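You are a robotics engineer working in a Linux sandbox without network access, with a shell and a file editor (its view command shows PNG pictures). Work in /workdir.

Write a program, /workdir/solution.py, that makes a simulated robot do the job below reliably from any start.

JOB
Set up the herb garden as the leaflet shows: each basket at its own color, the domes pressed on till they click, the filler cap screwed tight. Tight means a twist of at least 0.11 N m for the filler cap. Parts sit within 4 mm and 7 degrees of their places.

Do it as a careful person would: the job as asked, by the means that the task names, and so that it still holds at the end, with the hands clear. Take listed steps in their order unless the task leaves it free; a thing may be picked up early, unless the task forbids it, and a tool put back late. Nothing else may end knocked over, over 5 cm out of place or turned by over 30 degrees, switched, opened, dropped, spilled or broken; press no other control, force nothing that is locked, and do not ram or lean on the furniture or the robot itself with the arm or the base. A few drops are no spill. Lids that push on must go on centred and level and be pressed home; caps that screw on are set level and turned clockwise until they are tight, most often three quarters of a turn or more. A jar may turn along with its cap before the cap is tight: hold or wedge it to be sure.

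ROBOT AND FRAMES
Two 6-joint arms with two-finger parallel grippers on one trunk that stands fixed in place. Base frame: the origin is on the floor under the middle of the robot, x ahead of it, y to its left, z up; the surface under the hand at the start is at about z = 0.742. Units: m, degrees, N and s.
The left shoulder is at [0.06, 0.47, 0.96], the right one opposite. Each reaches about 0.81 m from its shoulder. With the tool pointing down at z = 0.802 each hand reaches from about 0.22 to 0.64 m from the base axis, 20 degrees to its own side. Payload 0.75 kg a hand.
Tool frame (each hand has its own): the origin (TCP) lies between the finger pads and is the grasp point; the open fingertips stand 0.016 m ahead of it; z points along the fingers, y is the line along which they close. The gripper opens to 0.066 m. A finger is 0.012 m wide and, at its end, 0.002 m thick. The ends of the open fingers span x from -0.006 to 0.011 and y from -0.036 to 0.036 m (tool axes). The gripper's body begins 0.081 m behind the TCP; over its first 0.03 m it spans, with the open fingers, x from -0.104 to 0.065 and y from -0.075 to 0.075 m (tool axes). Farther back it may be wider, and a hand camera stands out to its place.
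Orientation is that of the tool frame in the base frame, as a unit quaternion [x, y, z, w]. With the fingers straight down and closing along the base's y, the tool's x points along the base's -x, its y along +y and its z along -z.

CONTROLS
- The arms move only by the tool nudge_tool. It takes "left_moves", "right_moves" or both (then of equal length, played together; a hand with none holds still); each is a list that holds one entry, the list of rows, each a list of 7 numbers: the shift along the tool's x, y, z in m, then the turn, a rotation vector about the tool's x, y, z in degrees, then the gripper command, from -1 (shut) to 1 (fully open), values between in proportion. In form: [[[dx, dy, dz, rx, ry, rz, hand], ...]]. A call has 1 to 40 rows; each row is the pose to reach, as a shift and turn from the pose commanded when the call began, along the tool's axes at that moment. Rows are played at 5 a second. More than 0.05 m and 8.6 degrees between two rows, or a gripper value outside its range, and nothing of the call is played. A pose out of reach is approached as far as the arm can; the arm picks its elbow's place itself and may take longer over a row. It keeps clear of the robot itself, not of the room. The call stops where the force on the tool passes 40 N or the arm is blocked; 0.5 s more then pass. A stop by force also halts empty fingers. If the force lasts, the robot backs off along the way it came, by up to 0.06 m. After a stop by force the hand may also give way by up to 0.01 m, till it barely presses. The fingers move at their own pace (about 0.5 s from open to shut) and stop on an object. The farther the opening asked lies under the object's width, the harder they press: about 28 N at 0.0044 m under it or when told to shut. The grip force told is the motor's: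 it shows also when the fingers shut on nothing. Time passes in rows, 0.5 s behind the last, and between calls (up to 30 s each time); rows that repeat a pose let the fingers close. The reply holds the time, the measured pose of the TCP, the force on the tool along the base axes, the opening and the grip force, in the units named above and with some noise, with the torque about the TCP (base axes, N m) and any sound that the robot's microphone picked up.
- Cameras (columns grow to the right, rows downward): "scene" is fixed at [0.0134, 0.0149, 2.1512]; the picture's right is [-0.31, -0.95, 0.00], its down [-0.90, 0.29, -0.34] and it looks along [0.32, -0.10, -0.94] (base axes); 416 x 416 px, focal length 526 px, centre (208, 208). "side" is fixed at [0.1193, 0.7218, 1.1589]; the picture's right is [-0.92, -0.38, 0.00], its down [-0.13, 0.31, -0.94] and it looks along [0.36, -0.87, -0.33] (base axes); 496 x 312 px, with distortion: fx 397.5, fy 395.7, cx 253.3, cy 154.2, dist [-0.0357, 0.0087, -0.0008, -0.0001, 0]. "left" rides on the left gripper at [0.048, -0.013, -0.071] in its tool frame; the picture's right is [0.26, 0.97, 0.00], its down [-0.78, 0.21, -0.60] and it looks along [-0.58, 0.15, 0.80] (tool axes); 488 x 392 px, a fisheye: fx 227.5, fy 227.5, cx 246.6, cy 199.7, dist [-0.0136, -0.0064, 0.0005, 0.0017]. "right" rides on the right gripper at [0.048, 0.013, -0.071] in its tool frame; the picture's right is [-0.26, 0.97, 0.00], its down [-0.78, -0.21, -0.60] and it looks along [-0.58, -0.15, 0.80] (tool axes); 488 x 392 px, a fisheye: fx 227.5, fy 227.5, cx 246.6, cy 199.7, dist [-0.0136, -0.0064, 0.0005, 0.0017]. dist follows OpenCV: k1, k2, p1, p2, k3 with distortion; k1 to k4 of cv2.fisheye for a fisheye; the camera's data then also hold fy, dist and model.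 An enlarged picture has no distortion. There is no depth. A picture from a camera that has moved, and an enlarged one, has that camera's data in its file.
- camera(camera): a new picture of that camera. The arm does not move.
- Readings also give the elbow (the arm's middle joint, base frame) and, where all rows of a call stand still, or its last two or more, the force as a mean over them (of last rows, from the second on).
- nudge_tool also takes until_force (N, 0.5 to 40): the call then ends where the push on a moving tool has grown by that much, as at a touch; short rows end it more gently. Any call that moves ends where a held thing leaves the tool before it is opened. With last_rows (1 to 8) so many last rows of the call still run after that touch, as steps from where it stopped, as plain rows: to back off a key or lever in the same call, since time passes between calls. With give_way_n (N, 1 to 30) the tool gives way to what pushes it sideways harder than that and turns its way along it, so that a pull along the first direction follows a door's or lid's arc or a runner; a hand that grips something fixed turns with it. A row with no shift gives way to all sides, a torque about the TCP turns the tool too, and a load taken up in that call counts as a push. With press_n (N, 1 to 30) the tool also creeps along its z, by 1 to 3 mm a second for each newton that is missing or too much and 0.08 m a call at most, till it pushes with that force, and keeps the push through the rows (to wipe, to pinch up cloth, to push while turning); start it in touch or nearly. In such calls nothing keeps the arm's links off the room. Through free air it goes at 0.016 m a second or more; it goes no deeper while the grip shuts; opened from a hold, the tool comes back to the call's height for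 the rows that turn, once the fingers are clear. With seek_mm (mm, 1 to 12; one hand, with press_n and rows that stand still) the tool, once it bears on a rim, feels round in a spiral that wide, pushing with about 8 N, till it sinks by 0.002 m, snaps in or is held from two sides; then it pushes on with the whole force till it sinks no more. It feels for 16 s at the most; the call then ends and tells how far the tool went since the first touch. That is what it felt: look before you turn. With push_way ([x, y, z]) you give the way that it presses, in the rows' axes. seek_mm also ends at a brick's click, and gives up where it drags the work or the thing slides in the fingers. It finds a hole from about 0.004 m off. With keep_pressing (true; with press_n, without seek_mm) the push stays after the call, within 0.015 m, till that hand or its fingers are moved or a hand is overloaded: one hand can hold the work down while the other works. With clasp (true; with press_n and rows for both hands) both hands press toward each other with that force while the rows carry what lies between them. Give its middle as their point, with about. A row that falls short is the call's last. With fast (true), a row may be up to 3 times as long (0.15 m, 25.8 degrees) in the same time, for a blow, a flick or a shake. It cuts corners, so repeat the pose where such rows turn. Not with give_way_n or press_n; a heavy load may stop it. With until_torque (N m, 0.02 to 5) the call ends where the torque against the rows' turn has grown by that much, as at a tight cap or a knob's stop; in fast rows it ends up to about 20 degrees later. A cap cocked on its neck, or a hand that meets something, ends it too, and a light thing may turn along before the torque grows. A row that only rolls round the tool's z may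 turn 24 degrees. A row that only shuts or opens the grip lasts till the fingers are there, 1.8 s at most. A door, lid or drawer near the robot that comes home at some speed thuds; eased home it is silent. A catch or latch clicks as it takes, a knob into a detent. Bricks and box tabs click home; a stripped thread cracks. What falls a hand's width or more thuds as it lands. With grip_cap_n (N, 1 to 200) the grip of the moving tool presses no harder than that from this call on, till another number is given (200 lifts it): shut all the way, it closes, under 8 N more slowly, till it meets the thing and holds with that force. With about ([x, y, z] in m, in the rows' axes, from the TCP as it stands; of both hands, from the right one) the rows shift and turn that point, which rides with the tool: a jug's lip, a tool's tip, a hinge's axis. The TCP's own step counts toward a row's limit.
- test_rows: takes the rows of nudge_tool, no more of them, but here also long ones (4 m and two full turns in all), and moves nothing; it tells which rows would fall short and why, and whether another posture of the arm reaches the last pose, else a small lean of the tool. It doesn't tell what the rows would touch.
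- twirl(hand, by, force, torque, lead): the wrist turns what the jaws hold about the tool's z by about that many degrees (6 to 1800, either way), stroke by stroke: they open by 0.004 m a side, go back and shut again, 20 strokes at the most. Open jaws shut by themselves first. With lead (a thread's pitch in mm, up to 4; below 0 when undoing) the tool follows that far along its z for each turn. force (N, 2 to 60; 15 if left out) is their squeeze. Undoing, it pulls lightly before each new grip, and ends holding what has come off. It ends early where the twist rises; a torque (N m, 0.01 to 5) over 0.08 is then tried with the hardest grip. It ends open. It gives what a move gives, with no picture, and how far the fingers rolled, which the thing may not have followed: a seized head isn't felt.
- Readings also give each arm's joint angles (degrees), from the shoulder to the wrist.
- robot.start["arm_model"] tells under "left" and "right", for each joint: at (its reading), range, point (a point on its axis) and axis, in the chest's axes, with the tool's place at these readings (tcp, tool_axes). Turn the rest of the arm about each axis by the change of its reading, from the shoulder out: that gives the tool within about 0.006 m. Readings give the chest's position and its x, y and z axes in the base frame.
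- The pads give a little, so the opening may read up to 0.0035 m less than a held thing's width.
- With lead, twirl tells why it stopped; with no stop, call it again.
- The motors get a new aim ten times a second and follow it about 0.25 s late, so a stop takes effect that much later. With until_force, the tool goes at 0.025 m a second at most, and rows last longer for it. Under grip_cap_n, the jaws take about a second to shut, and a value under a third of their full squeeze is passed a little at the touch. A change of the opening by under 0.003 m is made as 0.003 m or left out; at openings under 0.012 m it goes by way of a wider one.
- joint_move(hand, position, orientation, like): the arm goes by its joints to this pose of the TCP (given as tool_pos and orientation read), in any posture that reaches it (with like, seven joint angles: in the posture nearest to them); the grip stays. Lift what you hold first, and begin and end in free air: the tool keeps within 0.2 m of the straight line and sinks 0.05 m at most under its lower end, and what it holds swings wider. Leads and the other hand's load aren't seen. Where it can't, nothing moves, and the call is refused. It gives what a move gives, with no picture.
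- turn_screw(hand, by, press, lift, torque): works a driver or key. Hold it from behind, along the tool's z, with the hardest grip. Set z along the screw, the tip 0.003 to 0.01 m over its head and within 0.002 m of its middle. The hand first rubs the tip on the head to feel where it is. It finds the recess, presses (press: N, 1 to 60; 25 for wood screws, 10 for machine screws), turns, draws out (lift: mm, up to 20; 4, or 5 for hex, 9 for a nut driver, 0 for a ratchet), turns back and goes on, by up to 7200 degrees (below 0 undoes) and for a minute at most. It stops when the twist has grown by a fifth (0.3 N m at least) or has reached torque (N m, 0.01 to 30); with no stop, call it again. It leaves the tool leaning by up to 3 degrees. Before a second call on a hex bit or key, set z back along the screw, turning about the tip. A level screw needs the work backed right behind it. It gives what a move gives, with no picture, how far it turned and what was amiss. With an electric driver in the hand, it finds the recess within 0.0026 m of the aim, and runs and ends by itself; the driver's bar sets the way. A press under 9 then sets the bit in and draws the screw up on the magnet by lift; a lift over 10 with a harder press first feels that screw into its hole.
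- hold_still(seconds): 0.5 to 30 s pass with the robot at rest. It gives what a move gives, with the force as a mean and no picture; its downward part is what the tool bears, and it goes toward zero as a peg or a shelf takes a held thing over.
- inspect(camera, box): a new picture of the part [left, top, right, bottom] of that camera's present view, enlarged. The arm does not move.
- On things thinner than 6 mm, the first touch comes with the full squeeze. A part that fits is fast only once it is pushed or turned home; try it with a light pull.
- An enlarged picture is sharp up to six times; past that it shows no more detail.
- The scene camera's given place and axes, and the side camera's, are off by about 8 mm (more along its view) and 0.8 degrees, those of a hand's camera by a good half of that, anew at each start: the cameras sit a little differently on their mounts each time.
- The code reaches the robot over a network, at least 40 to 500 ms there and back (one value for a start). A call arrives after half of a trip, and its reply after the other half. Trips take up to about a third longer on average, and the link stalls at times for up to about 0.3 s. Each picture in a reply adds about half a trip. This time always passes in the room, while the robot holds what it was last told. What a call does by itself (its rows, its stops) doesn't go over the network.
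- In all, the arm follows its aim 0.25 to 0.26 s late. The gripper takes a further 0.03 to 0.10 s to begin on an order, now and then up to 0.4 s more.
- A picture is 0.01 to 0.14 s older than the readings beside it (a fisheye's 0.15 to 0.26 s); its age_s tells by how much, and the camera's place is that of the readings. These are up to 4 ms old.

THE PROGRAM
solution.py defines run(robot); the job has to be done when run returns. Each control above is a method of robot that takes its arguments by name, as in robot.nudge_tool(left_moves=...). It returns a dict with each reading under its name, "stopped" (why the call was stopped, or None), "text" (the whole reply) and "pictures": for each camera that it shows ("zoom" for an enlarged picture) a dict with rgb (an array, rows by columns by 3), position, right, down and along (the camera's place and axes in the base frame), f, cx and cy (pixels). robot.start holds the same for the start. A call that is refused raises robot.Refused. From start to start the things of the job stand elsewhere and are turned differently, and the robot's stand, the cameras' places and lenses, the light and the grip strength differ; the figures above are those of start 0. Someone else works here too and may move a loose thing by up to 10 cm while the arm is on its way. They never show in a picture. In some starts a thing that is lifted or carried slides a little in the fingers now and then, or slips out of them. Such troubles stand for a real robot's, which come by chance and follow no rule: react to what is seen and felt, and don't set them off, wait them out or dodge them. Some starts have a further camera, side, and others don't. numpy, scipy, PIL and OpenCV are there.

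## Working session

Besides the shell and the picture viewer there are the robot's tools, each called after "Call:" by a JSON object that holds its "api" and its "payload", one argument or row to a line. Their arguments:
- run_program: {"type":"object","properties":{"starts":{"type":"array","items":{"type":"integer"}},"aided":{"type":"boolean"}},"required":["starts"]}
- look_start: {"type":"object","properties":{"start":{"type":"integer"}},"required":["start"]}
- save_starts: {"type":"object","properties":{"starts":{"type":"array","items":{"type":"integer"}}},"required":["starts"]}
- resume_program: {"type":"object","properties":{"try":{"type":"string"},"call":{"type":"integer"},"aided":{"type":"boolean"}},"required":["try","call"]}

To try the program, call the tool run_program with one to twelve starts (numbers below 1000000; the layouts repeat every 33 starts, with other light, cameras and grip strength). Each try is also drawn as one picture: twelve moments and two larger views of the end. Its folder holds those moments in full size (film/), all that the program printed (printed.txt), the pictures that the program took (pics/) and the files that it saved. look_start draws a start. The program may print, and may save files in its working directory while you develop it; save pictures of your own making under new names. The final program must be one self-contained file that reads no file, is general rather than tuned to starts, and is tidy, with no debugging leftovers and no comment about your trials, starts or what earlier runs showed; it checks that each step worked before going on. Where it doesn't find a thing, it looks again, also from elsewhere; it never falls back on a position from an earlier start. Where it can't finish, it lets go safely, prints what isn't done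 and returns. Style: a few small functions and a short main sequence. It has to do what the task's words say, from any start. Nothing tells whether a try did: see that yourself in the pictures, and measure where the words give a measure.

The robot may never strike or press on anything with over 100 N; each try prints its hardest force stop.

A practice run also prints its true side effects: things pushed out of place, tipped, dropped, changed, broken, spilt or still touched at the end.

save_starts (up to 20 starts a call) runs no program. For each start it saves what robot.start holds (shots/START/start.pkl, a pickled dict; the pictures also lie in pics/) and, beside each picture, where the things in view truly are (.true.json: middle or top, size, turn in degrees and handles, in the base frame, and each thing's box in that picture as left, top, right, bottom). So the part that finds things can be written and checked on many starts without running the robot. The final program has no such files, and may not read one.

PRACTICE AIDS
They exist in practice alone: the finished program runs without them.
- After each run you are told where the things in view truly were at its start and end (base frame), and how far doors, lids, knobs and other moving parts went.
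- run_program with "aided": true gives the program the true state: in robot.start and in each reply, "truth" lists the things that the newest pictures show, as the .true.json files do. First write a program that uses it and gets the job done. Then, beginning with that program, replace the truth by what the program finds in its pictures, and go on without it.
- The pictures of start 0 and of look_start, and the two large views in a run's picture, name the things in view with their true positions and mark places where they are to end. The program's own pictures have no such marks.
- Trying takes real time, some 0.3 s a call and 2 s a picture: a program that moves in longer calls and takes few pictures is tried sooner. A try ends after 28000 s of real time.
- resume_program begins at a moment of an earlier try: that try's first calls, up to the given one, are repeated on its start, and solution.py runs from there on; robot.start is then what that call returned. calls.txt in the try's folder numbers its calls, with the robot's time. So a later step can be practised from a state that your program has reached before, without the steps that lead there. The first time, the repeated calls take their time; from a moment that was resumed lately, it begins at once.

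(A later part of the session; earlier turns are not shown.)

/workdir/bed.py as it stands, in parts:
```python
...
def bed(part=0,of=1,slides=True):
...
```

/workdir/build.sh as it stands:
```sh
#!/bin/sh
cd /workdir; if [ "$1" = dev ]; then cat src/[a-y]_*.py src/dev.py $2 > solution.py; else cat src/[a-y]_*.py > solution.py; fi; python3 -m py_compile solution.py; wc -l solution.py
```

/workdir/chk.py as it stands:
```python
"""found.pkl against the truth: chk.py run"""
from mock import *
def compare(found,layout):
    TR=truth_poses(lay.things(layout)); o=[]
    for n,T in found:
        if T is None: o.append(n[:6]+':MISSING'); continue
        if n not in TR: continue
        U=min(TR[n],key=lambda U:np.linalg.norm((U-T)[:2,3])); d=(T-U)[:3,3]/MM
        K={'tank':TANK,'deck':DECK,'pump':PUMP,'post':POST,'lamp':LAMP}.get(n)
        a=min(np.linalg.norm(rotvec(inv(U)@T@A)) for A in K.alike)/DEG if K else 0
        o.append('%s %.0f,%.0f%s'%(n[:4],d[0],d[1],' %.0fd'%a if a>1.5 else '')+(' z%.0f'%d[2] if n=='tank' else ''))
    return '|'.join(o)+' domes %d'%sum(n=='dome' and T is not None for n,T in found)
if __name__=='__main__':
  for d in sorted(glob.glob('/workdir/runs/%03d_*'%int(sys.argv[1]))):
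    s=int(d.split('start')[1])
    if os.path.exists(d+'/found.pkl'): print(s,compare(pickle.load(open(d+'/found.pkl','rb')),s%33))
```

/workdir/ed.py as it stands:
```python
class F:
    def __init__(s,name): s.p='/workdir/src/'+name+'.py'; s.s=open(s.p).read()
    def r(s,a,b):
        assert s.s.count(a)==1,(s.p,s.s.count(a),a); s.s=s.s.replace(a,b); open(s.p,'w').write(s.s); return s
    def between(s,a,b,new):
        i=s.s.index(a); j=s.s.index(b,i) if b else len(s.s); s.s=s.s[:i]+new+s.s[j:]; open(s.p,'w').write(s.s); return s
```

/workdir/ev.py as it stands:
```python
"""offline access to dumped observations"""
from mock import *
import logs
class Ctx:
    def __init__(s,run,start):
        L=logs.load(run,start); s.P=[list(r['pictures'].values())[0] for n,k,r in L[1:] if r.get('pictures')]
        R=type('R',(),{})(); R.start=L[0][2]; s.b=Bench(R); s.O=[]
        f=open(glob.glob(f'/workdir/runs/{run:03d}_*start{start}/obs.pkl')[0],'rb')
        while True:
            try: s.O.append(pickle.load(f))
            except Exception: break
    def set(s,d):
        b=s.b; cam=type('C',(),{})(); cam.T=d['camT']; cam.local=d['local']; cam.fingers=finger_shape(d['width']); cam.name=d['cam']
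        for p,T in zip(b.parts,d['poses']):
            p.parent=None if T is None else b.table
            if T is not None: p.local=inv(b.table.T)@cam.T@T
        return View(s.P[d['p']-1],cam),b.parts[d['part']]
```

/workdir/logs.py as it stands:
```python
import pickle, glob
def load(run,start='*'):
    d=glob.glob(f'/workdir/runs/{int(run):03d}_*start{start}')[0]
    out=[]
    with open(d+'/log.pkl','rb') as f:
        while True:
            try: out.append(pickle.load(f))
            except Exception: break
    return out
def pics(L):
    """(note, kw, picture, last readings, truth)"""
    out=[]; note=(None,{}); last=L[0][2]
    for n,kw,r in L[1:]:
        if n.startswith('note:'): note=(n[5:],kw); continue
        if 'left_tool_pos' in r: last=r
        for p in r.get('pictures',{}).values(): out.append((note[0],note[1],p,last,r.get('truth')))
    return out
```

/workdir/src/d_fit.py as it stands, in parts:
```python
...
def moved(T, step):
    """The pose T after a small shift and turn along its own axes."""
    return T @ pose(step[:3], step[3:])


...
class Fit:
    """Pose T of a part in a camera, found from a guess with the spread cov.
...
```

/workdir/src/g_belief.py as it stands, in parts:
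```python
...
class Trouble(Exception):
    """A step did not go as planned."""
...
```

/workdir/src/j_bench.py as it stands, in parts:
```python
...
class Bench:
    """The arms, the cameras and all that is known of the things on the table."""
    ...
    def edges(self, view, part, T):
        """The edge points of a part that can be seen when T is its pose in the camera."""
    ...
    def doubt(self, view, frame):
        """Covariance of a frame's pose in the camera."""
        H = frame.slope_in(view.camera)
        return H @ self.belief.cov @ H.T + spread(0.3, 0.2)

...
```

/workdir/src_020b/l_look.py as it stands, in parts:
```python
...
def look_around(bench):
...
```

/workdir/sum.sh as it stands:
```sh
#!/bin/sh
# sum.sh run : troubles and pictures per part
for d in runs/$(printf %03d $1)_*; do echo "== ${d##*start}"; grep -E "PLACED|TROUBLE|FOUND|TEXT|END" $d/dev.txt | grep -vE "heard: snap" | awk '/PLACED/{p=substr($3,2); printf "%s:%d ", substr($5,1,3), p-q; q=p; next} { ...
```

```bash
cd /workdir && python3 - <<'E'
from ed import F
f=F('d_fit')
f.between("    fits = [Fit(view, frame, lambda T: edges[::len(edges) // 300 + 1], moved","    fit = Fit(view, frame, edges_at, max","""    fits = [Fit(view, frame, lambda T: edges[::len(edges) // 300 + 1], moved(guess, step * (k > 0)), 5 * cov / tries)
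            for k, step in enumerate(np.random.default_rng(0).multivariate_normal(np.zeros(6), cov * tries / 40, tries))]
""")
f.r("P['sat']","4"); f.r("P['far']","0.05")
f=F('c_view'); f.between("P = dict","def contrast",""); f.r("P['a']","0.006"); f.r("P['b']","2.5")
f=F('j_bench'); f.r("P['trig']","0.96"); f.r("P['tries']","10"); f.r("P['gain']","0.03"); f.r("self.doubt(view, parts[0]), 50)","self.doubt(view, parts[0]), 40)")
F('g_belief').r("P['down']","3.5")
E
grep -n "P\[" src/*.py; cat surv.py; cat replay.py | head -40
```

```text
src/dev.py:43:_wrap(globals(), 'lower', lambda r, b, arm, P, *a: log(' LOWER %.0f' % ((apply(P[-1], arm.load.kind.feet) - apply(_NOW['seat'].T, arm.load.kind.feet))[:, 2].mean() / MM), 'beside %.1f above %.1f' % (r[0] / MM, misfit(arm.load, _NOW['seat'].T)[1] / MM), (twist(inv(_NOW['seat'].T) @ arm.load.T) / _U6).round(1), a))
src/j_bench.py:145:        return (self.room(spread_out(tools, dots), things) - 0.04 * (TIP[2] - dots[:, 2])).min(-1)
"""surv.py run start : replays the survey, draws the colour map"""
import sys,os
from chk import *
import mock,logs
def survey(run,start,draw=False):
    L=logs.load(run,start)
    class Replay:
        class Refused(Exception): pass
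        def __init__(s): s.start=L[0][2]; s.i=0
        def __getattr__(s,name):
            def call(**kw):
                for j in range(s.i+1,len(L)):
                    if L[j][0]==name and L[j][1].get('camera')==kw.get('camera'): s.i=j; return L[j][2]
                raise EOFError
            return call
    b=Bench(Replay()); charts=[]; init=TableMap.__init__
    def g(s,views,*t): init(s,views,*t); charts.append((s,views))
    TableMap.__init__=g; b.find(b.overview(),b.parts); TableMap.__init__=init
    c,views=charts[-1]
    if draw:
        flat=CORNER+CELL*np.indices(CELLS).transpose(1,2,0); P=apply(b.table.T,np.dstack([flat,0*flat[...,0]])); rgb=np.zeros(P.shape,np.uint8)
        for v in views: px=v.pixels(P); s=v.shows(px,1); rgb[s]=v.sample(px)[s]
        pal=dict(table=(0,90,0),shade=(0,50,0),white=(255,255,255),grey=(150,150,150),clear=(120,255,255),dark=(60,60,90),brown=(140,70,20),green=(0,255,0),yellow=(255,255,0),blue=(0,0,255),purple=(160,0,255),orange=(255,130,0))
        m=np.zeros_like(rgb)
        for k,v in pal.items(): m[c.colours[k]&c.seen]=v
        for p in b.known():
            cv2.drawContours(rgb,cv2.findContours(np.uint8(c.shadow(p.kind.shape,inv(b.table.T)@p.T)),cv2.RETR_EXTERNAL,cv2.CHAIN_APPROX_SIMPLE)[0],-1,(255,0,0),1)
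        cv2.imwrite('/workdir/v/a.png',np.vstack([rgb[:420][::-1,::-1],m[:420][::-1,::-1]])[...,::-1])
    return b,c,views
if __name__=='__main__':
    for s in sys.argv[2:]:
        b,c,v=survey(sys.argv[1],s,True); print(s,compare([(p.name,p.T if p.parent else None) for p in b.parts],int(s)%33))
"""replay.py run start : runs the present sources on a recorded log (replies in order, by method)"""
import sys,os
from chk import *
import logs
class Replay:
    class Refused(Exception): pass
    def __init__(self,L): self.start=L[0][2]; self.L=L; self.i=0
    def __getattr__(self,name):
        def call(**kw):
            for j in range(self.i+1,len(self.L)):
                if self.L[j][0]==name: self.i=j; return self.L[j][2]
            raise EOFError
        return call
os.makedirs('/workdir/rp',exist_ok=True); os.chdir('/workdir/rp')
import mock; G=vars(mock); exec(compile(open('/workdir/src/dev.py').read(),'dev','exec'),G)
L=logs.load(sys.argv[1],sys.argv[2])
if len(sys.argv)>3: exec(sys.argv[3],G)
try: G['run'](Replay(L))
except EOFError: print('log ended')
os.chdir('/workdir')
if os.path.exists('rp/found.pkl'): print(compare(pickle.load(open('rp/found.pkl','rb')),int(sys.argv[2])%33)); os.remove('rp/found.pkl')
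```

```bash
cd /workdir && cat > rall.sh <<'E'
# replays look_around on logged tries
for a in "$@"; do r=${a%:*}; s=${a#*:}; echo -n "$a "; python3 replay.py $r $s "
def _run(robot):
    b=Bench(robot); look_around(b)
" 2>&1 | tail -2 | cut -c1-330 | tr '\n' ' '; grep -h "^.*ARM" rp/dev.txt | sed 's/  */ /g' | cut -d']' -f1 | cut -d' ' -f6- | tr '\n' ' '; echo; grep -h "ARM" runs/$(printf %03d $r)_*start$s/dev.txt | sed 's/  */ /g' | cut -d']' -f1 | cut -d' ' -f6- | tr '\n' ' '; echo; done
E
time sh rall.sh 20:46 20:47 20:48 20:49 20:50 20:51 20:52 20:53 18:39 18:40 18:41 18:42 18:45
```

```text
20:46 tank 1,-0 z-8|deck 0,1|lamp 2,-1|post 1,-1|blue 1,-1|gree 1,-1|oran 0,1|purp 0,1|yell -1,1|fill 1,-0|pump 1,0|spon 2,0|spon 1,0|spon 0,-2|spon 0,0|spon 2,-0 domes 5 left [-1.8 0.14 -0.27 5.49 -2.82 0.8  right [-0.64 0.2 -0.03 2. -0.04 -0.11 
left [-1.81 0.17 -0.2 5.48 -2.91 0.81 right [-0.7 0.21 -0. 2. -0.07 -0.1  
20:47 tank 1,-1 z-9|deck -0,0|lamp 0,-3|post -1,-2|blue -1,-2|gree -1,-1|oran -1,-1|purp -1,-1|yell -1,-0|fill -0,-2|pump -1,-2|spon -0,-1|spon -1,-1|spon -0,-0|spon -0,-1|spon -1,-2 domes 5 left [ 1. 0.12 0.19 -2.93 -0.4 -0.24 right [ 0.14 0.26 -0.07 -0.66 -0.85 -1.89 
left [ 0.97 0.12 0.2 -2.93 -0.37 -0.3  right [ 0.16 0.28 -0.09 -0.65 -0.83 -1.88 
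20:48 tank 1,-0 z-11|deck 0,1|lamp 2,-2|post 1,-3|blue 0,-2|gree -0,-1|oran 0,-0|purp 1,-1|yell 0,-1|fill 1,-2|pump 0,-1|spon 1,-1|spon 1,-3|spon 2,-2|spon 1,-2|spon 1,1 domes 5 left [ 1.09 -0.08 0.01 -3.68 0.75 -1.8  right [ 0.9 -0.12 -0.06 -2.5 0.81 -0.95 
left [ 1.13 -0.06 0.01 -3.66 0.73 -1.83 right [ 0.9 -0.11 -0.04 -2.51 0.73 -0.97 
20:49 tank 2,-1 z6|deck 2,1|lamp 4,-3|post 2,-2|blue 1,-1|gree 2,-2|oran 1,-0|purp 1,-1|yell 1,-0|fill 2,-2|pump 2,-1|spon 1,-1|spon 2,-1|spon 4,-1|spon 1,-3|spon 3,-1 domes 5 left [-0.89 0.36 0.21 2.81 -0.84 -2.73 right [ 0.77 0.44 -0.05 -2.84 0.41 -1.3  
left [-0.71 0.35 0.04 2.83 -0.69 -2.63 right [ 0.65 0.63 -0.18 -2.87 0.31 -1.49 
20:50 tank 1,-1 z-10|deck 0,-0|lamp 2,-2|post 0,-2|blue 0,-2|gree 0,-1|oran -0,-1|purp 0,-1|yell 0,-1|fill 0,-1|pump 1,-2|spon -0,-2|spon 0,-2|spon 1,-2|spon 2,-1|spon 1,-1 domes 5 left [-0.03 0.37 0.07 0.07 0.78 1.38 right [-0.15 0.21 0.06 0.14 -0.82 1.76 
left [-0.07 0.35 0.11 0.08 0.81 1.31 right [-0.08 0.18 0.08 0.13 -0.84 1.79 
20:51 tank 3,-1 z1|deck 1,0|lamp 3,-4|post 1,-3|blue 1,-3|gree 1,-2|oran 0,-2|purp 1,-2|yell 1,-1|fill 1,-2|pump 1,-4|spon 2,-4|spon 4,-1|spon 1,-1|spon 2,-4|spon 3,-2 domes 5 left [-0. 0.3 0.23 0.57 0.07 0.69 right [ 0.27 0.14 0.3 -1.06 -0.82 -1.64 
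left [-0. 0.32 0.27 0.52 0.03 0.74 right [ 0.26 0.09 0.28 -1.05 -0.79 -1.68 
20:52 tank 1,-1 z7|deck 0,0|lamp 0,-3|post -1,-2|blue -1,-2|gree -1,-2|oran -1,-0|purp -1,-1|yell 0,-1|fill -1,-2|pump -1,-3|spon 1,-0|spon -1,-1|spon -1,-2|spon -1,-3|spon -0,-3 domes 5 left [ 0.76 -0.03 0.17 -2.26 -0.05 2.25 right [ 0.48 0.2 -0.22 -1.8 -1.69 -0.07 
left [ 0.76 -0.02 0.18 -2.28 -0.06 2.28 right [ 0.51 0.18 -0.22 -1.79 -1.69 -0.08 
20:53 tank 1,-1 z-0|deck 1,-0|lamp 0,-4|post -1,-2|blue -0,-2|gree -0,-2|oran -1,-1|purp -0,-1|yell 0,-1|fill 0,-3|pump -0,-2|spon 0,-1|spon 1,-3|spon 1,-2|spon -1,-2|spon -0,-1 domes 5 left [-0.72 0.42 -0.06 2.14 0.3 -0.47 right [ 0.41 0.22 -0.17 -1.5 1.51 -1.08 
left [-0.77 0.39 -0.02 2.14 0.32 -0.53 right [ 0.44 0.21 -0.15 -1.5 1.5 -1.08 
18:39 tank -1,-2 z-16|deck -1,-0|lamp -0,-3|post -2,-2|blue -2,-1|gree -2,-1|oran -1,-0|purp -1,-1|yell -1,-1|fill -1,-1|pump -2,-1|spon 0,-1|spon -1,-2|spon -0,-1|spon -1,-1|spon -1,-2 domes 5 left [-0.86 -0.24 -0.02 2.73 0.65 0.1  right [-0.97 -0.29 -0.28 2.97 -0.52 -1.83 
left [-0.87 -0.23 0.01 2.72 0.63 0.08 right [-0.97 -0.32 -0.23 2.95 -0.55 -1.79 
18:40 tank -0,-1 z-8|deck -0,0|lamp -1,-2|post -2,-1|blue -2,-1|gree -2,-1|oran -1,-1|purp -1,-1|yell -0,-0|fill -1,-1|pump 1,-2|spon 1,-1|spon -2,-1|spon -2,-1|spon -2,-1|spon -2,-1 domes 5 left [-0.58 -0.02 -0.06 1.55 -1.32 -0.61 right [-1.06 -0.41 -0.24 3.74 3.28 -0.5  
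left [-0.49 -0.02 -0.2 1.54 -1.2 -0.55 right [-1.02 -0.41 -0.25 3.7 3.3 -0.41 
18:41 tank 1,-0 z3|deck 0,1|lamp 0,-1|post -0,-2|blue -0,-2|gree 1,-1|oran -0,-1|purp -1,-1|yell -1,-0|fill 0,-2|pump 0,-1|spon 0,0|spon 1,1|spon 1,-2|spon 1,-1|spon 0,-0 domes 5 left [ 0.95 0.03 0.14 -3.15 0.54 5.86 right [-0.26 -0.14 0.29 0.68 2.01 -1.82 
left [ 0.95 0.02 0.18 -3.17 0.52 5.85 right [-0.24 -0.14 0.34 0.69 1.96 -1.84 
18:42 tank 2,-1 z-10|deck 0,0|lamp 2,-3|post 0,-6|blue 0,-3|gree 1,-1|oran 0,-0|purp 1,-1|yell 1,-1|fill 0,-2|pump 2,-2|spon 0,-1|spon 3,-2|spon 2,-3|spon 3,0|spon 1,-1 domes 5 left [ 0.74 -0.07 0.14 -2.38 -0.17 2.93 right [-0.7 0.12 0.05 2.07 2.22 -0.86 
left [ 0.72 -0.08 0.16 -2.43 -0.09 2.88 right [-0.71 0.08 0.01 2.08 2.27 -0.94 
18:45 tank -0,-0 z-7|deck -1,-0|lamp 0,-1|post -1,-1|blue -1,-1|gree -1,-1|oran -1,0|purp -1,-1|yell -1,-0|fill -0,-0|pump -1,-0|spon -1,-1|spon 0,-0|spon -1,-1|spon 0,0|spon -0,-0 domes 5 left [ 0.91 -0.08 -0.19 -3.35 2.26 -0.58 right [ 0.47 0.03 -0.05 -1.3 -0.49 -0.09 
left [ 0.89 -0.05 -0.1 -3.35 2.2 -0.62 right [ 0.38 0.01 -0.05 -1.3 -0.54 -0.11 
real	4m2.793s
user	3m57.330s
sys	0m5.724s
```

```bash
cd /workdir && python3 - <<'E'
from ed import F
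F('k_plan').r("""    if np.isinf(costs.min()):
        raise Trouble('no grip""","""    if np.isinf(costs.min()):
        part.missed.append(part.T)
        raise Trouble('no grip""")
F('g_belief').r("missed the poses at which it was looked for in vain","missed the poses at which it was sought in vain")
E
./build.sh dev; python3 mock.py 21
```

```text
2015 solution.py
deck L-40 STOP0.80|STROKE R20 x180|layout 21 t 1070 calls 381 pics 243 cpu 31
```

Call:
{"api": "run_program", "payload": {
  "starts": [54,55,56,57,58,59,60,61]
}}

```text
start 54: the program ran to its end; ended at 1358 s after 777 calls; force stops 0; side effects: none; picture: runs/021_start54/film.png
truly, at the start (base frame, m): herb garden tank middle [0.529, -0.058, 0.765], turned -89.0 degrees; garden pump middle [0.291, -0.459, 0.755], turned -173.0 degrees; herb garden deck middle [0.364, 0.251, 0.747], turned -85.0 degrees; green pod basket middle [0.297, -0.233, 0.757], turned -83.0 degrees; peat sponge middle [0.419, -0.033, 0.76], turned -36.0 degrees; yellow pod basket middle [0.351, 0.021, 0.757], turned -7.0 degrees; peat sponge middle [0.546, 0.187, 0.76], turned 165.0 degrees; blue pod basket middle [0.31, -0.333, 0.757], turned -34.0 degrees; peat sponge middle [0.646, -0.216, 0.76], turned 40.0 degrees; purple pod basket middle [0.328, -0.168, 0.757], turned -104.0 degrees; peat sponge middle [0.435, -0.356, 0.76], turned 175.0 degrees; orange pod basket middle [0.29, -0.08, 0.757], turned -100.0 degrees; peat sponge middle [0.644, -0.166, 0.76], turned -40.0 degrees; lamp post middle [0.377, -0.406, 0.74], turned -86.0 degrees; grow lamp middle [0.576, -0.388, 0.748], turned -88.0 degrees; filler cap middle [0.387, -0.235, 0.74], turned -138.0 degrees
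truly, at the end (base frame, m): herb garden tank middle [0.525, -0.06, 0.765], turned -91.0 degrees; garden pump middle [0.539, 0.009, 0.761], turned 89.0 degrees; herb garden deck middle [0.513, -0.061, 0.807], turned -91.0 degrees; green pod basket middle [0.503, 0.053, 0.792], turned 67.0 degrees; peat sponge middle [0.503, -0.004, 0.798], turned -18.0 degrees; yellow pod basket middle [0.504, -0.004, 0.792], turned -20.0 degrees; peat sponge middle [0.504, 0.053, 0.798], turned 147.0 degrees; blue pod basket middle [0.5, -0.061, 0.792], turned 130.0 degrees; peat sponge middle [0.5, -0.118, 0.798], turned 55.0 degrees; purple pod basket middle [0.5, -0.118, 0.792], turned 172.0 degrees; peat sponge middle [0.498, -0.176, 0.798], turned 159.0 degrees; orange pod basket middle [0.499, -0.175, 0.792], turned -147.0 degrees; peat sponge middle [0.5, -0.061, 0.798], turned 40.0 degrees; lamp post middle [0.579, -0.061, 0.842], turned 89.0 degrees; grow lamp middle [0.531, -0.06, 0.909], turned -91.0 degrees; filler cap middle [0.545, -0.162, 0.812], turned 145.0 degrees
deck: it is not where it was

start 55: the program ran to its end; ended at 1632 s after 1041 calls; force stops 0; side effects: none; picture: runs/021_start55/film.png
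truly, at the start (base frame, m): herb garden tank middle [0.46, -0.057, 0.768], turned -84.0 degrees; garden pump middle [0.415, -0.263, 0.758], turned -52.0 degrees; herb garden deck middle [0.279, 0.194, 0.751], turned -84.0 degrees; green pod basket middle [0.281, -0.27, 0.76], turned 173.0 degrees; peat sponge middle [0.523, -0.253, 0.763], turned -88.0 degrees; yellow pod basket middle [0.258, -0.014, 0.76], turned -98.0 degrees; peat sponge middle [0.336, -0.372, 0.763], turned -83.0 degrees; blue pod basket middle [0.241, -0.359, 0.76], turned -43.0 degrees; peat sponge middle [0.569, 0.148, 0.763], turned 72.0 degrees; purple pod basket middle [0.254, -0.187, 0.76], turned -79.0 degrees; peat sponge middle [0.349, -0.079, 0.763], turned -164.0 degrees; orange pod basket middle [0.329, -0.003, 0.76], turned -116.0 degrees; peat sponge middle [0.344, -0.126, 0.763], turned 48.0 degrees; lamp post middle [0.33, -0.465, 0.743], turned -102.0 degrees; grow lamp middle [0.59, -0.381, 0.751], turned 174.0 degrees; filler cap middle [0.412, -0.329, 0.744], turned 16.0 degrees
truly, at the end (base frame, m): herb garden tank middle [0.46, -0.056, 0.768], turned -84.0 degrees; garden pump middle [0.464, 0.015, 0.764], turned 96.0 degrees; herb garden deck middle [0.449, -0.056, 0.811], turned -84.0 degrees; green pod basket middle [0.427, 0.056, 0.795], turned 132.0 degrees; peat sponge middle [0.444, -0.112, 0.801], turned -56.0 degrees; yellow pod basket middle [0.431, -0.001, 0.795], turned -122.0 degrees; peat sponge middle [0.449, -0.171, 0.801], turned -81.0 degrees; blue pod basket middle [0.436, -0.057, 0.795], turned 84.0 degrees; peat sponge middle [0.427, 0.056, 0.801], turned 19.0 degrees; purple pod basket middle [0.444, -0.113, 0.795], turned -150.0 degrees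; peat sponge middle [0.431, -0.001, 0.801], turned -156.0 degrees; orange pod basket middle [0.449, -0.17, 0.795], turned -144.0 degrees; peat sponge middle [0.437, -0.057, 0.801], turned 39.0 degrees; lamp post middle [0.514, -0.051, 0.845], turned 96.0 degrees; grow lamp middle [0.466, -0.055, 0.912], turned -84.0 degrees; filler cap middle [0.492, -0.153, 0.815], turned 37.0 degrees
green basket: it is not where it was
lamp: it has shifted too far in the fingers
lamp: it does not go down
lamp: it does not go down
lamp: it is not between the fingers

start 56: the program ran to its end; ended at 55 s after 27 calls; force stops 0; side effects: none; picture: runs/021_start56/film.png
truly, at the start (base frame, m): herb garden tank middle [0.447, -0.083, 0.772], turned -82.0 degrees; garden pump middle [0.351, -0.522, 0.762], turned 154.0 degrees; herb garden deck middle [0.251, 0.113, 0.754], turned -79.0 degrees; green pod basket middle [0.311, -0.303, 0.764], turned -65.0 degrees; peat sponge middle [0.565, 0.152, 0.767], turned -76.0 degrees; yellow pod basket middle [0.319, -0.091, 0.764], turned -149.0 degrees; peat sponge middle [0.469, 0.13, 0.767], turned 78.0 degrees; blue pod basket middle [0.288, -0.377, 0.764], turned -149.0 degrees; peat sponge middle [0.55, -0.014, 0.767], turned 112.0 degrees; purple pod basket middle [0.294, -0.23, 0.764], turned 63.0 degrees; peat sponge middle [0.377, -0.297, 0.767], turned -107.0 degrees; orange pod basket middle [0.233, -0.131, 0.764], turned -76.0 degrees; peat sponge middle [0.35, -0.378, 0.767], turned 114.0 degrees; lamp post middle [0.371, -0.462, 0.747], turned -82.0 degrees; grow lamp middle [0.603, -0.396, 0.754], turned -169.0 degrees; filler cap middle [0.41, -0.381, 0.747], turned 44.0 degrees
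truly, at the end (base frame, m): herb garden tank middle [0.447, -0.083, 0.772], turned -82.0 degrees; garden pump middle [0.351, -0.522, 0.762], turned 154.0 degrees; herb garden deck middle [0.251, 0.113, 0.754], turned -79.0 degrees; green pod basket middle [0.311, -0.303, 0.764], turned -65.0 degrees; peat sponge middle [0.565, 0.152, 0.767], turned -76.0 degrees; yellow pod basket middle [0.319, -0.091, 0.764], turned -149.0 degrees; peat sponge middle [0.469, 0.13, 0.767], turned 78.0 degrees; blue pod basket middle [0.288, -0.377, 0.764], turned -149.0 degrees; peat sponge middle [0.55, -0.014, 0.767], turned 112.0 degrees; purple pod basket middle [0.294, -0.23, 0.764], turned 63.0 degrees; peat sponge middle [0.377, -0.297, 0.767], turned -107.0 degrees; orange pod basket middle [0.233, -0.131, 0.764], turned -76.0 degrees; peat sponge middle [0.35, -0.378, 0.767], turned 114.0 degrees; lamp post middle [0.371, -0.462, 0.747], turned -82.0 degrees; grow lamp middle [0.603, -0.396, 0.754], turned -169.0 degrees; filler cap middle [0.41, -0.381, 0.747], turned 44.0 degrees
Stopped, as the left camera does not show the parts. Not done: deck, lamp, post, blue basket, green basket, orange basket, purple basket, yellow basket, filler cap, pump, sponge, sponge, sponge, sponge, sponge, dome, dome, dome, dome, dome

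start 57: the program ran to its end; ended at 1524 s after 955 calls; force stops 0; side effects: none; picture: runs/021_start57/film.png
truly, at the start (base frame, m): herb garden tank middle [0.448, -0.107, 0.777], turned -91.0 degrees; garden pump middle [0.413, -0.552, 0.767], turned 104.0 degrees; herb garden deck middle [0.313, 0.241, 0.759], turned 92.0 degrees; green pod basket middle [0.24, -0.307, 0.769], turned -88.0 degrees; peat sponge middle [0.563, -0.036, 0.772], turned -177.0 degrees; yellow pod basket middle [0.324, 0.011, 0.769], turned 52.0 degrees; peat sponge middle [0.334, -0.19, 0.772], turned 105.0 degrees; blue pod basket middle [0.234, -0.381, 0.769], turned 154.0 degrees; peat sponge middle [0.582, -0.094, 0.772], turned 151.0 degrees; purple pod basket middle [0.335, -0.296, 0.769], turned -87.0 degrees; peat sponge middle [0.561, -0.209, 0.772], turned -74.0 degrees; orange pod basket middle [0.29, -0.112, 0.769], turned -128.0 degrees; peat sponge middle [0.295, -0.395, 0.772], turned 59.0 degrees; lamp post middle [0.291, -0.529, 0.752], turned -113.0 degrees; grow lamp middle [0.573, -0.455, 0.759], turned 121.0 degrees; filler cap middle [0.411, -0.482, 0.752], turned 5.0 degrees
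truly, at the end (base frame, m): herb garden tank middle [0.448, -0.107, 0.777], turned -91.0 degrees; garden pump middle [0.459, -0.038, 0.773], turned -91.0 degrees; herb garden deck middle [0.436, -0.107, 0.819], turned -91.0 degrees; green pod basket middle [0.426, 0.006, 0.804], turned 91.0 degrees; peat sponge middle [0.427, 0.007, 0.81], turned -115.0 degrees; yellow pod basket middle [0.425, -0.051, 0.804], turned 68.0 degrees; peat sponge middle [0.425, -0.107, 0.81], turned 133.0 degrees; blue pod basket middle [0.425, -0.108, 0.804], turned -163.0 degrees; peat sponge middle [0.425, -0.052, 0.81], turned 167.0 degrees; purple pod basket middle [0.423, -0.162, 0.804], turned -145.0 degrees; peat sponge middle [0.423, -0.162, 0.81], turned -72.0 degrees; orange pod basket middle [0.422, -0.222, 0.804], turned -159.0 degrees; peat sponge middle [0.422, -0.222, 0.81], turned 59.0 degrees; lamp post middle [0.501, -0.107, 0.854], turned 89.0 degrees; grow lamp middle [0.453, -0.107, 0.921], turned -91.0 degrees; filler cap middle [0.467, -0.208, 0.823], turned 49.0 degrees
lamp: it does not go down
lamp: it has shifted too far in the fingers
lamp: it does not go down

start 58: the program ran to its end; ended at 1464 s after 983 calls; force stops 0; side effects: none; picture: runs/021_start58/film.png
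truly, at the start (base frame, m): herb garden tank middle [0.491, -0.022, 0.773], turned -111.0 degrees; garden pump middle [0.41, -0.229, 0.763], turned 126.0 degrees; herb garden deck middle [0.291, 0.264, 0.756], turned 93.0 degrees; green pod basket middle [0.345, -0.294, 0.765], turned -82.0 degrees; peat sponge middle [0.271, -0.266, 0.768], turned 44.0 degrees; yellow pod basket middle [0.243, 0.014, 0.765], turned -86.0 degrees; peat sponge middle [0.322, -0.028, 0.768], turned -89.0 degrees; blue pod basket middle [0.259, -0.346, 0.765], turned -6.0 degrees; peat sponge middle [0.32, -0.11, 0.768], turned -95.0 degrees; purple pod basket middle [0.258, -0.154, 0.765], turned 144.0 degrees; peat sponge middle [0.297, 0.037, 0.768], turned 11.0 degrees; orange pod basket middle [0.244, -0.085, 0.765], turned -91.0 degrees; peat sponge middle [0.248, 0.075, 0.768], turned 32.0 degrees; lamp post middle [0.36, -0.438, 0.748], turned -68.0 degrees; grow lamp middle [0.535, -0.372, 0.756], turned -93.0 degrees; filler cap middle [0.424, -0.326, 0.749], turned -80.0 degrees
truly, at the end (base frame, m): herb garden tank middle [0.483, -0.018, 0.773], turned -108.0 degrees; garden pump middle [0.515, 0.045, 0.769], turned 72.0 degrees; herb garden deck middle [0.47, -0.015, 0.816], turned -108.0 degrees; green pod basket middle [0.493, 0.098, 0.8], turned 97.0 degrees; peat sponge middle [0.422, -0.117, 0.806], turned -12.0 degrees; yellow pod basket middle [0.475, 0.043, 0.8], turned -135.0 degrees; peat sponge middle [0.458, -0.012, 0.806], turned -46.0 degrees; blue pod basket middle [0.458, -0.012, 0.8], turned -84.0 degrees; peat sponge middle [0.439, -0.065, 0.806], turned -83.0 degrees; purple pod basket middle [0.439, -0.066, 0.8], turned 51.0 degrees; peat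 sponge middle [0.475, 0.043, 0.806], turned -174.0 degrees; orange pod basket middle [0.422, -0.118, 0.8], turned -111.0 degrees; peat sponge middle [0.493, 0.098, 0.806], turned 104.0 degrees; lamp post middle [0.533, -0.036, 0.85], turned 72.0 degrees; grow lamp middle [0.488, -0.021, 0.918], turned -108.0 degrees; filler cap middle [0.469, -0.12, 0.82], turned -69.0 degrees
pump: it does not go in
dome: it is not where it was
lamp: it does not go down

start 59: the program ran to its end; ended at 1986 s after 1276 calls; force stops 1, the hardest at 40 N; side effects: none; picture: runs/021_start59/film.png
truly, at the start (base frame, m): herb garden tank middle [0.45, -0.072, 0.769], turned -80.0 degrees; garden pump middle [0.495, -0.262, 0.759], turned 20.0 degrees; herb garden deck middle [0.24, 0.14, 0.752], turned -78.0 degrees; green pod basket middle [0.278, -0.288, 0.761], turned -77.0 degrees; peat sponge middle [0.549, 0.131, 0.764], turned -68.0 degrees; yellow pod basket middle [0.287, -0.067, 0.761], turned -61.0 degrees; peat sponge middle [0.469, 0.139, 0.764], turned -47.0 degrees; blue pod basket middle [0.387, -0.384, 0.761], turned 99.0 degrees; peat sponge middle [0.561, 0.015, 0.764], turned -159.0 degrees; purple pod basket middle [0.363, -0.202, 0.761], turned -85.0 degrees; peat sponge middle [0.309, -0.422, 0.764], turned -99.0 degrees; orange pod basket middle [0.271, -0.227, 0.761], turned -76.0 degrees; peat sponge middle [0.401, -0.286, 0.764], turned -49.0 degrees; lamp post middle [0.387, -0.501, 0.744], turned -92.0 degrees; grow lamp middle [0.671, -0.414, 0.752], turned -148.0 degrees; filler cap middle [0.475, -0.376, 0.745], turned -83.0 degrees
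truly, at the end (base frame, m): herb garden tank middle [0.449, -0.072, 0.769], turned -80.0 degrees; garden pump middle [0.448, -0.001, 0.765], turned -80.0 degrees; herb garden deck middle [0.437, -0.074, 0.812], turned -80.0 degrees; green pod basket middle [0.405, 0.037, 0.796], turned -158.0 degrees; peat sponge middle [0.415, -0.021, 0.802], turned -91.0 degrees; yellow pod basket middle [0.415, -0.02, 0.796], turned -69.0 degrees; peat sponge middle [0.406, 0.038, 0.802], turned -24.0 degrees; blue pod basket middle [0.426, -0.076, 0.796], turned 125.0 degrees; peat sponge middle [0.425, -0.075, 0.802], turned -173.0 degrees; purple pod basket middle [0.436, -0.131, 0.796], turned -119.0 degrees; peat sponge middle [0.444, -0.19, 0.802], turned -59.0 degrees; orange pod basket middle [0.445, -0.19, 0.796], turned -96.0 degrees; peat sponge middle [0.436, -0.13, 0.802], turned -52.0 degrees; lamp post middle [0.504, -0.062, 0.846], turned 100.0 degrees; grow lamp middle [0.39, -0.425, 0.752], turned 90.0 degrees; filler cap middle [0.487, -0.166, 0.816], turned -28.0 degrees
lamp: it does not go down
lamp: it does not go down
lamp: it does not go down
lamp: it does not go down
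lamp: stopped in row 7 (right hand): the force on the tool passed its limit at 40 N (the readings are from after the stop); the commanded pose is now the measured one
lamp: it does not go down
lamp: it has shifted too far in the fingers
lamp: it does not go down
lamp: it does not go down
Stopped, as the lamp could not be fitted. Not done: lamp

start 60: the program ran to its end; ended at 1831 s after 1170 calls; force stops 0; side effects: none; picture: runs/021_start60/film.png
truly, at the start (base frame, m): herb garden tank middle [0.47, -0.074, 0.776], turned -79.0 degrees; garden pump middle [0.585, -0.079, 0.766], turned 176.0 degrees; herb garden deck middle [0.24, 0.162, 0.758], turned -85.0 degrees; green pod basket middle [0.292, -0.306, 0.768], turned -166.0 degrees; peat sponge middle [0.448, 0.146, 0.771], turned 2.0 degrees; yellow pod basket middle [0.324, -0.058, 0.768], turned 42.0 degrees; peat sponge middle [0.389, -0.165, 0.771], turned -86.0 degrees; blue pod basket middle [0.359, -0.412, 0.768], turned 99.0 degrees; peat sponge middle [0.463, -0.264, 0.771], turned -4.0 degrees; purple pod basket middle [0.348, -0.222, 0.768], turned -74.0 degrees; peat sponge middle [0.407, -0.277, 0.771], turned -66.0 degrees; orange pod basket middle [0.279, -0.198, 0.768], turned -60.0 degrees; peat sponge middle [0.599, -0.188, 0.771], turned 49.0 degrees; lamp post middle [0.464, -0.497, 0.751], turned -69.0 degrees; grow lamp middle [0.612, -0.385, 0.758], turned -81.0 degrees; filler cap middle [0.483, -0.382, 0.751], turned 148.0 degrees
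truly, at the end (base frame, m): herb garden tank middle [0.469, -0.075, 0.776], turned -80.0 degrees; garden pump middle [0.468, -0.004, 0.772], turned -80.0 degrees; herb garden deck middle [0.457, -0.077, 0.818], turned -80.0 degrees; green pod basket middle [0.427, 0.033, 0.803], turned 28.0 degrees; peat sponge middle [0.427, 0.034, 0.809], turned 15.0 degrees; yellow pod basket middle [0.436, -0.024, 0.803], turned 38.0 degrees; peat sponge middle [0.436, -0.024, 0.809], turned -45.0 degrees; blue pod basket middle [0.444, -0.08, 0.803], turned 65.0 degrees; peat sponge middle [0.455, -0.136, 0.809], turned -37.0 degrees; purple pod basket middle [0.455, -0.136, 0.803], turned -124.0 degrees; peat sponge middle [0.464, -0.191, 0.809], turned -82.0 degrees; orange pod basket middle [0.465, -0.191, 0.803], turned -77.0 degrees; peat sponge middle [0.444, -0.08, 0.809], turned 91.0 degrees; lamp post middle [0.521, -0.065, 0.853], turned -80.0 degrees; grow lamp middle [0.474, -0.072, 0.92], turned -80.0 degrees; filler cap middle [0.506, -0.17, 0.822], turned 143.0 degrees
lamp: it does not go down
lamp: it does not go down
lamp: it does not go down
lamp: it does not go down
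lamp: it does not go down
lamp: it does not show in its place
lamp: it does not show in its place
lamp: it does not show in its place

start 61: the program ran to its end; ended at 1436 s after 863 calls; force stops 0; side effects: none; picture: runs/021_start61/film.png
truly, at the start (base frame, m): herb garden tank middle [0.507, -0.07, 0.778], turned 115.0 degrees; garden pump middle [0.375, -0.339, 0.768], turned 154.0 degrees; herb garden deck middle [0.245, 0.152, 0.761], turned -80.0 degrees; green pod basket middle [0.301, -0.303, 0.77], turned -86.0 degrees; peat sponge middle [0.479, -0.27, 0.773], turned -80.0 degrees; yellow pod basket middle [0.313, -0.046, 0.77], turned -102.0 degrees; peat sponge middle [0.328, -0.133, 0.773], turned 22.0 degrees; blue pod basket middle [0.291, -0.378, 0.77], turned -78.0 degrees; peat sponge middle [0.342, -0.2, 0.773], turned -65.0 degrees; purple pod basket middle [0.275, -0.23, 0.77], turned 42.0 degrees; peat sponge middle [0.372, -0.122, 0.773], turned 155.0 degrees; orange pod basket middle [0.274, -0.14, 0.77], turned -86.0 degrees; peat sponge middle [0.437, -0.31, 0.773], turned 85.0 degrees; lamp post middle [0.444, -0.489, 0.753], turned -63.0 degrees; grow lamp middle [0.631, -0.372, 0.761], turned 121.0 degrees; filler cap middle [0.48, -0.394, 0.754], turned -70.0 degrees
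truly, at the end (base frame, m): herb garden tank middle [0.508, -0.07, 0.778], turned 115.0 degrees; garden pump middle [0.527, -0.139, 0.774], turned 115.0 degrees; herb garden deck middle [0.52, -0.065, 0.821], turned 115.0 degrees; green pod basket middle [0.58, -0.162, 0.805], turned 77.0 degrees; peat sponge middle [0.554, -0.109, 0.811], turned -129.0 degrees; yellow pod basket middle [0.555, -0.11, 0.805], turned -152.0 degrees; peat sponge middle [0.507, -0.008, 0.811], turned 179.0 degrees; blue pod basket middle [0.529, -0.06, 0.805], turned -140.0 degrees; peat sponge middle [0.53, -0.06, 0.811], turned 111.0 degrees; purple pod basket middle [0.506, -0.008, 0.805], turned -144.0 degrees; peat sponge middle [0.483, 0.045, 0.811], turned -151.0 degrees; orange pod basket middle [0.483, 0.045, 0.805], turned -108.0 degrees; peat sponge middle [0.581, -0.162, 0.811], turned 36.0 degrees; lamp post middle [0.459, -0.094, 0.856], turned 115.0 degrees; grow lamp middle [0.503, -0.074, 0.923], turned 115.0 degrees; filler cap middle [0.447, 0.012, 0.825], turned -90.0 degrees
post: no grip reaches both the part and its place
lamp: it is not where it was
lamp: it does not go down
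lamp: it does not go down
```

```bash
cd /workdir && ./sum.sh 21 | cut -c1-400; for s in 58 59; do awk '/STEP lamp/{f=1} f' runs/021_start$s/dev.txt | grep -E "PLAN|TROUBLE|grip|LOWER|line" | sed 's/  */ /g' | cut -c1-130 | head -36; done
```

```text
== 54
pum:30 {63  p31 TROUBLE it is not where it was} {78  p43 FOUND deck table [0.35 0.34 0.75] [0. 0. 1.]} dec:55 fil:15 dec:0 gre:10 yel:8 blu:8 pur:8 ora:9 spo:8 spo:10 spo:10 spo:8 spo:8 dom:10 dom:26 dom:17 dom:16 dom:17 pos:31 lam:20 {777  p324 END cpu 184} 
== 55
pum:55 dec:20 fil:19 dec:0 {231  p97 TROUBLE it is not where it was} {245  p108 FOUND green basket table [ 0.34 -0.28 0.76] [-0. 0. 1.]} gre:24 yel:8 blu:8 pur:8 ora:8 spo:9 spo:9 spo:8 spo:8 spo:8 dom:11 dom:19 dom:12 dom:16 dom:21 pos:30 {790  p342 TROUBLE it has shifted too far in the fingers} {813  p355 FOUND lamp table [ 0.29 -0.25 0.75] [0. 0. 1.]} {873  p392 TROUBLE it does not go down} {89
== 56
{24  p13 TROUBLE the left camera does not show the parts} {27  p13 END cpu 11} 
== 57
pum:28 dec:37 fil:15 dec:0 gre:11 yel:8 blu:8 pur:8 ora:8 spo:8 spo:8 spo:8 spo:8 spo:8 dom:12 dom:12 dom:11 dom:21 dom:16 pos:33 {712  p293 TROUBLE it does not go down} {735  p306 FOUND lamp table [ 0.62 -0.48 0.76] [0. 0. 1.]} {802  p345 TROUBLE it has shifted too far in the fingers} {825  p358 FOUND lamp table [ 0.62 -0.48 0.76] [0. 0. 1.]} {872  p387 TROUBLE it does not go down} {895  p400 FOU
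== 58
{203  p111 TROUBLE it does not go in} {226  p124 FOUND pump table [0.58 0.16 0.76] [0. 0. 1.]} pum:151 dec:35 fil:13 dec:0 gre:15 yel:8 blu:8 pur:8 ora:8 spo:11 spo:9 spo:9 spo:8 spo:8 {638  p292 TROUBLE it is not where it was} {651  p302 FOUND dome table [0.47 0.44 0.75] [0. 0. 1.]} dom:21 dom:9 dom:11 dom:12 dom:17 pos:25 {917  p413 TROUBLE it does not go down} {939  p425 FOUND lamp table [0.37 
== 59
pum:28 dec:22 fil:15 dec:0 gre:10 yel:9 blu:8 pur:8 ora:8 spo:8 spo:8 spo:9 spo:8 spo:8 dom:10 dom:11 dom:16 dom:17 dom:15 pos:29 {681  p274 TROUBLE it does not go down} {704  p287 FOUND lamp table [ 0.62 -0.3 0.75] [ 0. -0. 1.]} {765  p324 TROUBLE it does not go down} {788  p337 FOUND lamp table [ 0.57 -0.33 0.75] [-0. -0. 1.]} {849  p374 TROUBLE it does not go down} {872  p387 FOUND lamp table [
== 60
pum:34 dec:30 fil:13 dec:0 gre:10 yel:8 blu:8 pur:8 ora:8 spo:8 spo:9 spo:8 spo:8 spo:8 dom:10 dom:11 dom:10 dom:16 dom:15 pos:26 {666  p277 TROUBLE it does not go down} {689  p290 FOUND lamp table [ 0.62 -0.33 0.76] [-0. 0. 1.]} {730  p315 TROUBLE it does not go down} {753  p328 FOUND lamp table [ 0.57 -0.43 0.76] [-0. 0. 1.]} {800  p357 TROUBLE it does not go down} {823  p370 FOUND lamp table [ 
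== 61
pum:26 dec:16 fil:16 dec:0 gre:10 yel:8 blu:8 pur:8 ora:8 spo:8 spo:8 spo:8 spo:8 spo:8 dom:10 dom:10 dom:16 dom:20 dom:10 {554  p206 TROUBLE no grip reaches both the part and its place} {602  p233 FOUND post table [ 0.44 -0.49 0.75] [-0. 1. 0.]} pos:58 {659  p265 TROUBLE it is not where it was} {673  p276 FOUND lamp table [ 0.56 -0.35 0.76] [-0. -0. 1.]} {728  p309 TROUBLE it does not go down} {7
 872 1312 p386 PLAN lamp [ 0.54 -0.37] right tilt 20 width 0.05 stop None
 876 1326 p387 line right miss [-0.55 0.21 1.21] [-0.06 0.17 0.09] F [1.2, -0.1, 2.2] w 60.0 None
 877 1327 p387 line right miss [ 0.59 0.02 -0.53] [0.12 0.03 0. ] F [-5.4, 1.1, 2.8] w 60.0 0
 879 1329 p388 grip (0, 28) w 49.5 25.8
 888 1346 p393 line right miss [ 0.68 -0.85 -0.58] [0.03 0.11 0.11] F [8.7, 8.0, -1.8] w 49.5 None
 890 1346 p395 LOWER 35 beside 1.1 above 35.1 [ 2.7 -0.8 27.6 7.9 6. -0.2] ()
 891 1348 p395 line right miss [-0.4 -0.05 -0.99] [-0.05 -0.02 -0.09] F [-3.3, -3.2, -3.5] w 49.5 None
 893 1348 p397 LOWER 35 beside 0.3 above 35.2 [ 1.9 -1.8 27.6 8.1 5.9 -0.1] ()
 894 1353 p397 line right miss [-0.48 0.96 0.32] [ 0.04 0.08 -0.07] F [-7.0, -6.4, -3.2] w 49.5 0
 896 1353 p399 LOWER 22 beside 1.1 above 22.1 [-0.6 -0.7 22.2 -0.1 0. -0.2] (0,)
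 897 1356 p399 line right miss [ 0.89 0.61 -0.33] [-0.04 -0.09 -0.27] F [0.8, 0.6, 0.5] w 49.5 0
 899 1356 p401 LOWER 5 beside 0.9 above 4.7 [-0.5 0.3 4.3 0.2 0.8 -0.9] (0,)
 900 1358 p401 line right miss [1. 0.93 1.76] [ 0.27 -0.24 0.04] F [-8.0, -7.3, 0.1] w 49.5 1
 902 1358 p403 LOWER 0 beside 1.3 above 2.2 [-0.1 0.2 1.8 0.4 0.7 0. ] (1,)
 903 1360 p403 line right miss [0.9 0.3 1.74] [ 0.09 -0.48 -0.08] F [-7.3, -8.0, 1.5] w 49.5 2
 905 1360 p405 LOWER 0 beside 1.0 above 2.2 [ 0.5 -0.1 1.6 0.7 0.6 0. ] (2,)
 906 1363 p405 line right miss [0.78 0.27 1.79] [ 0.17 -0.34 -0.19] F [-8.4, -7.1, 2.7] w 49.5 3
 908 1363 p407 LOWER 0 beside 1.0 above 2.1 [0.2 0.4 1.7 0.4 0.4 0. ] (3,)
 909 1365 p407 line right miss [0.55 0.08 1.53] [-0.04 -0.32 -0.04] F [-8.3, -7.7, 5.0] w 49.5 5
 911 1365 p409 LOWER 0 beside 0.7 above 2.1 [ 0.1 0.4 1.6 0.5 0.5 -0.1] (5,)
 912 1368 p409 line right miss [ 0.46 0.71 -0.45] [-0.18 -0.03 -0.03] F [-4.6, -4.1, 8.8] w 49.5 8
 914 1368 p411 LOWER 0 beside 0.5 above 2.4 [-0.2 0.3 1.2 1.1 1.5 -0.7] (8,)
 915 1370 p411 line right miss [-1.39 -0.15 -2.88] [-0.34 -0.23 0.53] F [-8.1, -6.2, 10.3] w 49.8 12
 917 1370 p413 LOWER -0 beside 1.3 above 2.5 [-0.7 0.1 0.7 1.6 2.4 -0.8] (12,)
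 917 1370 p413 TROUBLE it does not go down
 924 1382 p414 line right miss [ 0.23 -0.38 0.91] [-0.02 -0.29 0.09] F [1.0, 0.6, 2.9] w 49.8 0
 925 1384 p414 grip (0.0598,) w 59.8 0.0
 939 1398 p425 PLAN lamp [0.37 0.1 ] right tilt 20 width 0.05 stop None
 942 1408 p426 line right miss [ 1.3 -0.92 -0.46] [-0.02 -0.06 0.18] F [-3.6, -7.6, 1.4] w 59.8 None
 943 1410 p426 line right miss [ 0.88 0.16 -0.08] [-0.25 -0.07 0.08] F [-3.7, -8.2, 2.8] w 59.8 0
 945 1411 p427 grip (0, 28) w 49.4 25.7
 954 1426 p432 line right miss [-1.6 0.81 -0.94] [ 0.03 0.15 -0.02] F [8.0, 9.8, -1.5] w 49.4 None
 956 1426 p434 LOWER 35 beside 1.6 above 34.8 [ 1.7 -3. 27.3 8. 5.7 0.4] ()
 957 1428 p434 line right miss [-1.23 0.07 -0.58] [-0.21 0.13 -0.04] F [3.1, 3.6, -3.4] w 49.4 None
 959 1428 p436 LOWER 35 beside 1.0 above 35.0 [ 2. -2.6 27.5 8. 5.8 0.3] ()
 960 1431 p436 line right miss [0.27 1.88 2.05] [ 0.19 -0.36 0.12] F [-3.9, -2.1, -3.5] w 49.4 None
 635 1126 p247 PLAN lamp [ 0.67 -0.41] right tilt 20 width 0.030600000000000002 stop None
 640 1144 p248 line right miss [ 1.13 -0.07 1.06] [-0.14 -0.1 -0.16] F [-8.3, -0.9, 2.9] w 41.0 None
 641 1146 p248 line right miss [0.13 0.05 0.54] [0.05 0.03 0.21] F [1.2, 0.2, 2.0] w 41.0 0
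 643 1148 p249 grip (0, 28) w 30.2 27.0
 652 1164 p254 line right miss [ 0.28 0.75 -0.35] [-0.46 -0.02 0.12] F [6.7, 8.0, -2.5] w 30.2 None
 654 1164 p256 LOWER 35 beside 1.0 above 35.0 [ 1.4 -1. 27.5 8. 5.6 0.8] ()
 655 1167 p256 line right miss [0.15 0.15 0.36] [-0.02 -0.01 0.04] F [6.6, 7.8, -2.5] w 30.2 None
 657 1167 p258 LOWER 35 beside 0.6 above 36.7 [ 1.4 -1.7 29.1 8.1 6.2 -0.7] ()
 658 1171 p258 line right miss [0.14 0.01 1. ] [ 0.22 -0.09 0.33] F [-5.9, -7.9, -3.3] w 30.2 0
 660 1171 p260 LOWER 22 beside 0.5 above 23.0 [ 0.7 -0.4 22.4 0.7 0.1 1.4] (0,)
 661 1174 p260 line right miss [ 0.01 -0.66 0.99] [-0.09 -0.22 0.24] F [-0.6, -1.3, 1.0] w 30.2 0
 663 1174 p262 LOWER 5 beside 0.6 above 6.7 [0.4 0.2 6.5 0.3 0. 0.1] (0,)
 664 1177 p262 line right miss [-0.01 0.36 2.04] [ 0.31 -0.03 0.16] F [0.6, 0.5, 3.5] w 30.2 1
 666 1177 p264 LOWER -0 beside 0.7 above 2.3 [-0.4 0.2 2. 0.3 0.6 0.2] (1,)
 667 1180 p264 line right miss [0.5 0.21 2.11] [0.37 0.02 0.05] F [-6.6, -8.1, 1.0] w 30.2 2
 669 1180 p266 LOWER -0 beside 0.8 above 2.2 [-0.5 0.5 1.9 0.3 0.5 0.1] (2,)
 670 1183 p266 line right miss [0.19 0.39 1.97] [ 0.4 -0.05 0.16] F [-3.8, -4.0, 2.9] w 30.2 3
 672 1183 p268 LOWER -0 beside 0.9 above 2.2 [-0.7 0.3 1.8 0.4 0.7 0.2] (3,)
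 673 1185 p268 line right miss [-0.62 1.06 1.49] [ 0.21 -0.38 0.16] F [-5.3, -7.0, 3.8] w 30.2 5
 675 1185 p270 LOWER -0 beside 1.3 above 2.2 [-1.2 0.4 1.4 0.8 0.9 -0.1] (5,)
 676 1188 p270 line right miss [-1.66 1.54 0.28] [ 0.11 0.17 -0.25] F [-6.1, -5.1, 7.6] w 30.2 8
 678 1188 p272 LOWER 0 beside 2.1 above 2.5 [-1.3 -0.2 0.2 2.6 1.4 -0.3] (8,)
 679 1191 p272 line right miss [-3.32 2.07 -0.6 ] [ 0.3 0.26 -0.49] F [-7.0, -6.3, 13.3] w 30.2 12
 681 1191 p274 LOWER -0 beside 3.5 above 2.3 [-3.1 0.7 0.5 2.2 0.9 -0.5] (12,)
 681 1191 p274 TROUBLE it does not go down
 688 1204 p275 line right miss [ 0.41 -0.69 2.3 ] [ 0.24 -0.14 -0.03] F [-8.6, -3.6, 2.2] w 30.2 0
 689 1206 p275 grip (0.0402,) w 40.3 0.0
 704 1218 p287 PLAN lamp [ 0.62 -0.3 ] right tilt 10 width 0.030600000000000002 stop None
 707 1229 p288 line right miss [-0.16 -0.78 0.47] [-0.12 0.22 0.01] F [-8.5, -2.5, 2.5] w 40.3 None
 708 1231 p288 line right miss [ 0.41 -0.95 1.18] [-0.2 -0.03 -0.15] F [0.7, -0.6, 2.7] w 40.3 0
 710 1232 p289 grip (0, 28) w 30.2 26.8
 719 1249 p294 line right miss [ 1.81 -0.37 0.5 ] [-0.03 -0.11 -0.42] F [8.7, 10.4, -1.6] w 30.2 None
 721 1249 p296 LOWER 35 beside 2.2 above 36.5 [ 1.1 0. 28.8 8.2 5.3 -0.4] ()
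 722 1251 p296 line right miss [-0.03 -0.48 0.01] [0. 0.02 0.13] F [7.7, 10.0, -1.0] w 30.2 None
 724 1251 p298 LOWER 35 beside 0.4 above 36.0 [ 1.4 -1.3 28.4 8.1 5.6 0.1] ()
 725 1256 p298 line right miss [1.14 0.23 5.43] [ 0.51 -0.42 -0.06] F [-8.1, -8.7, -0.1] w 30.2 0
```

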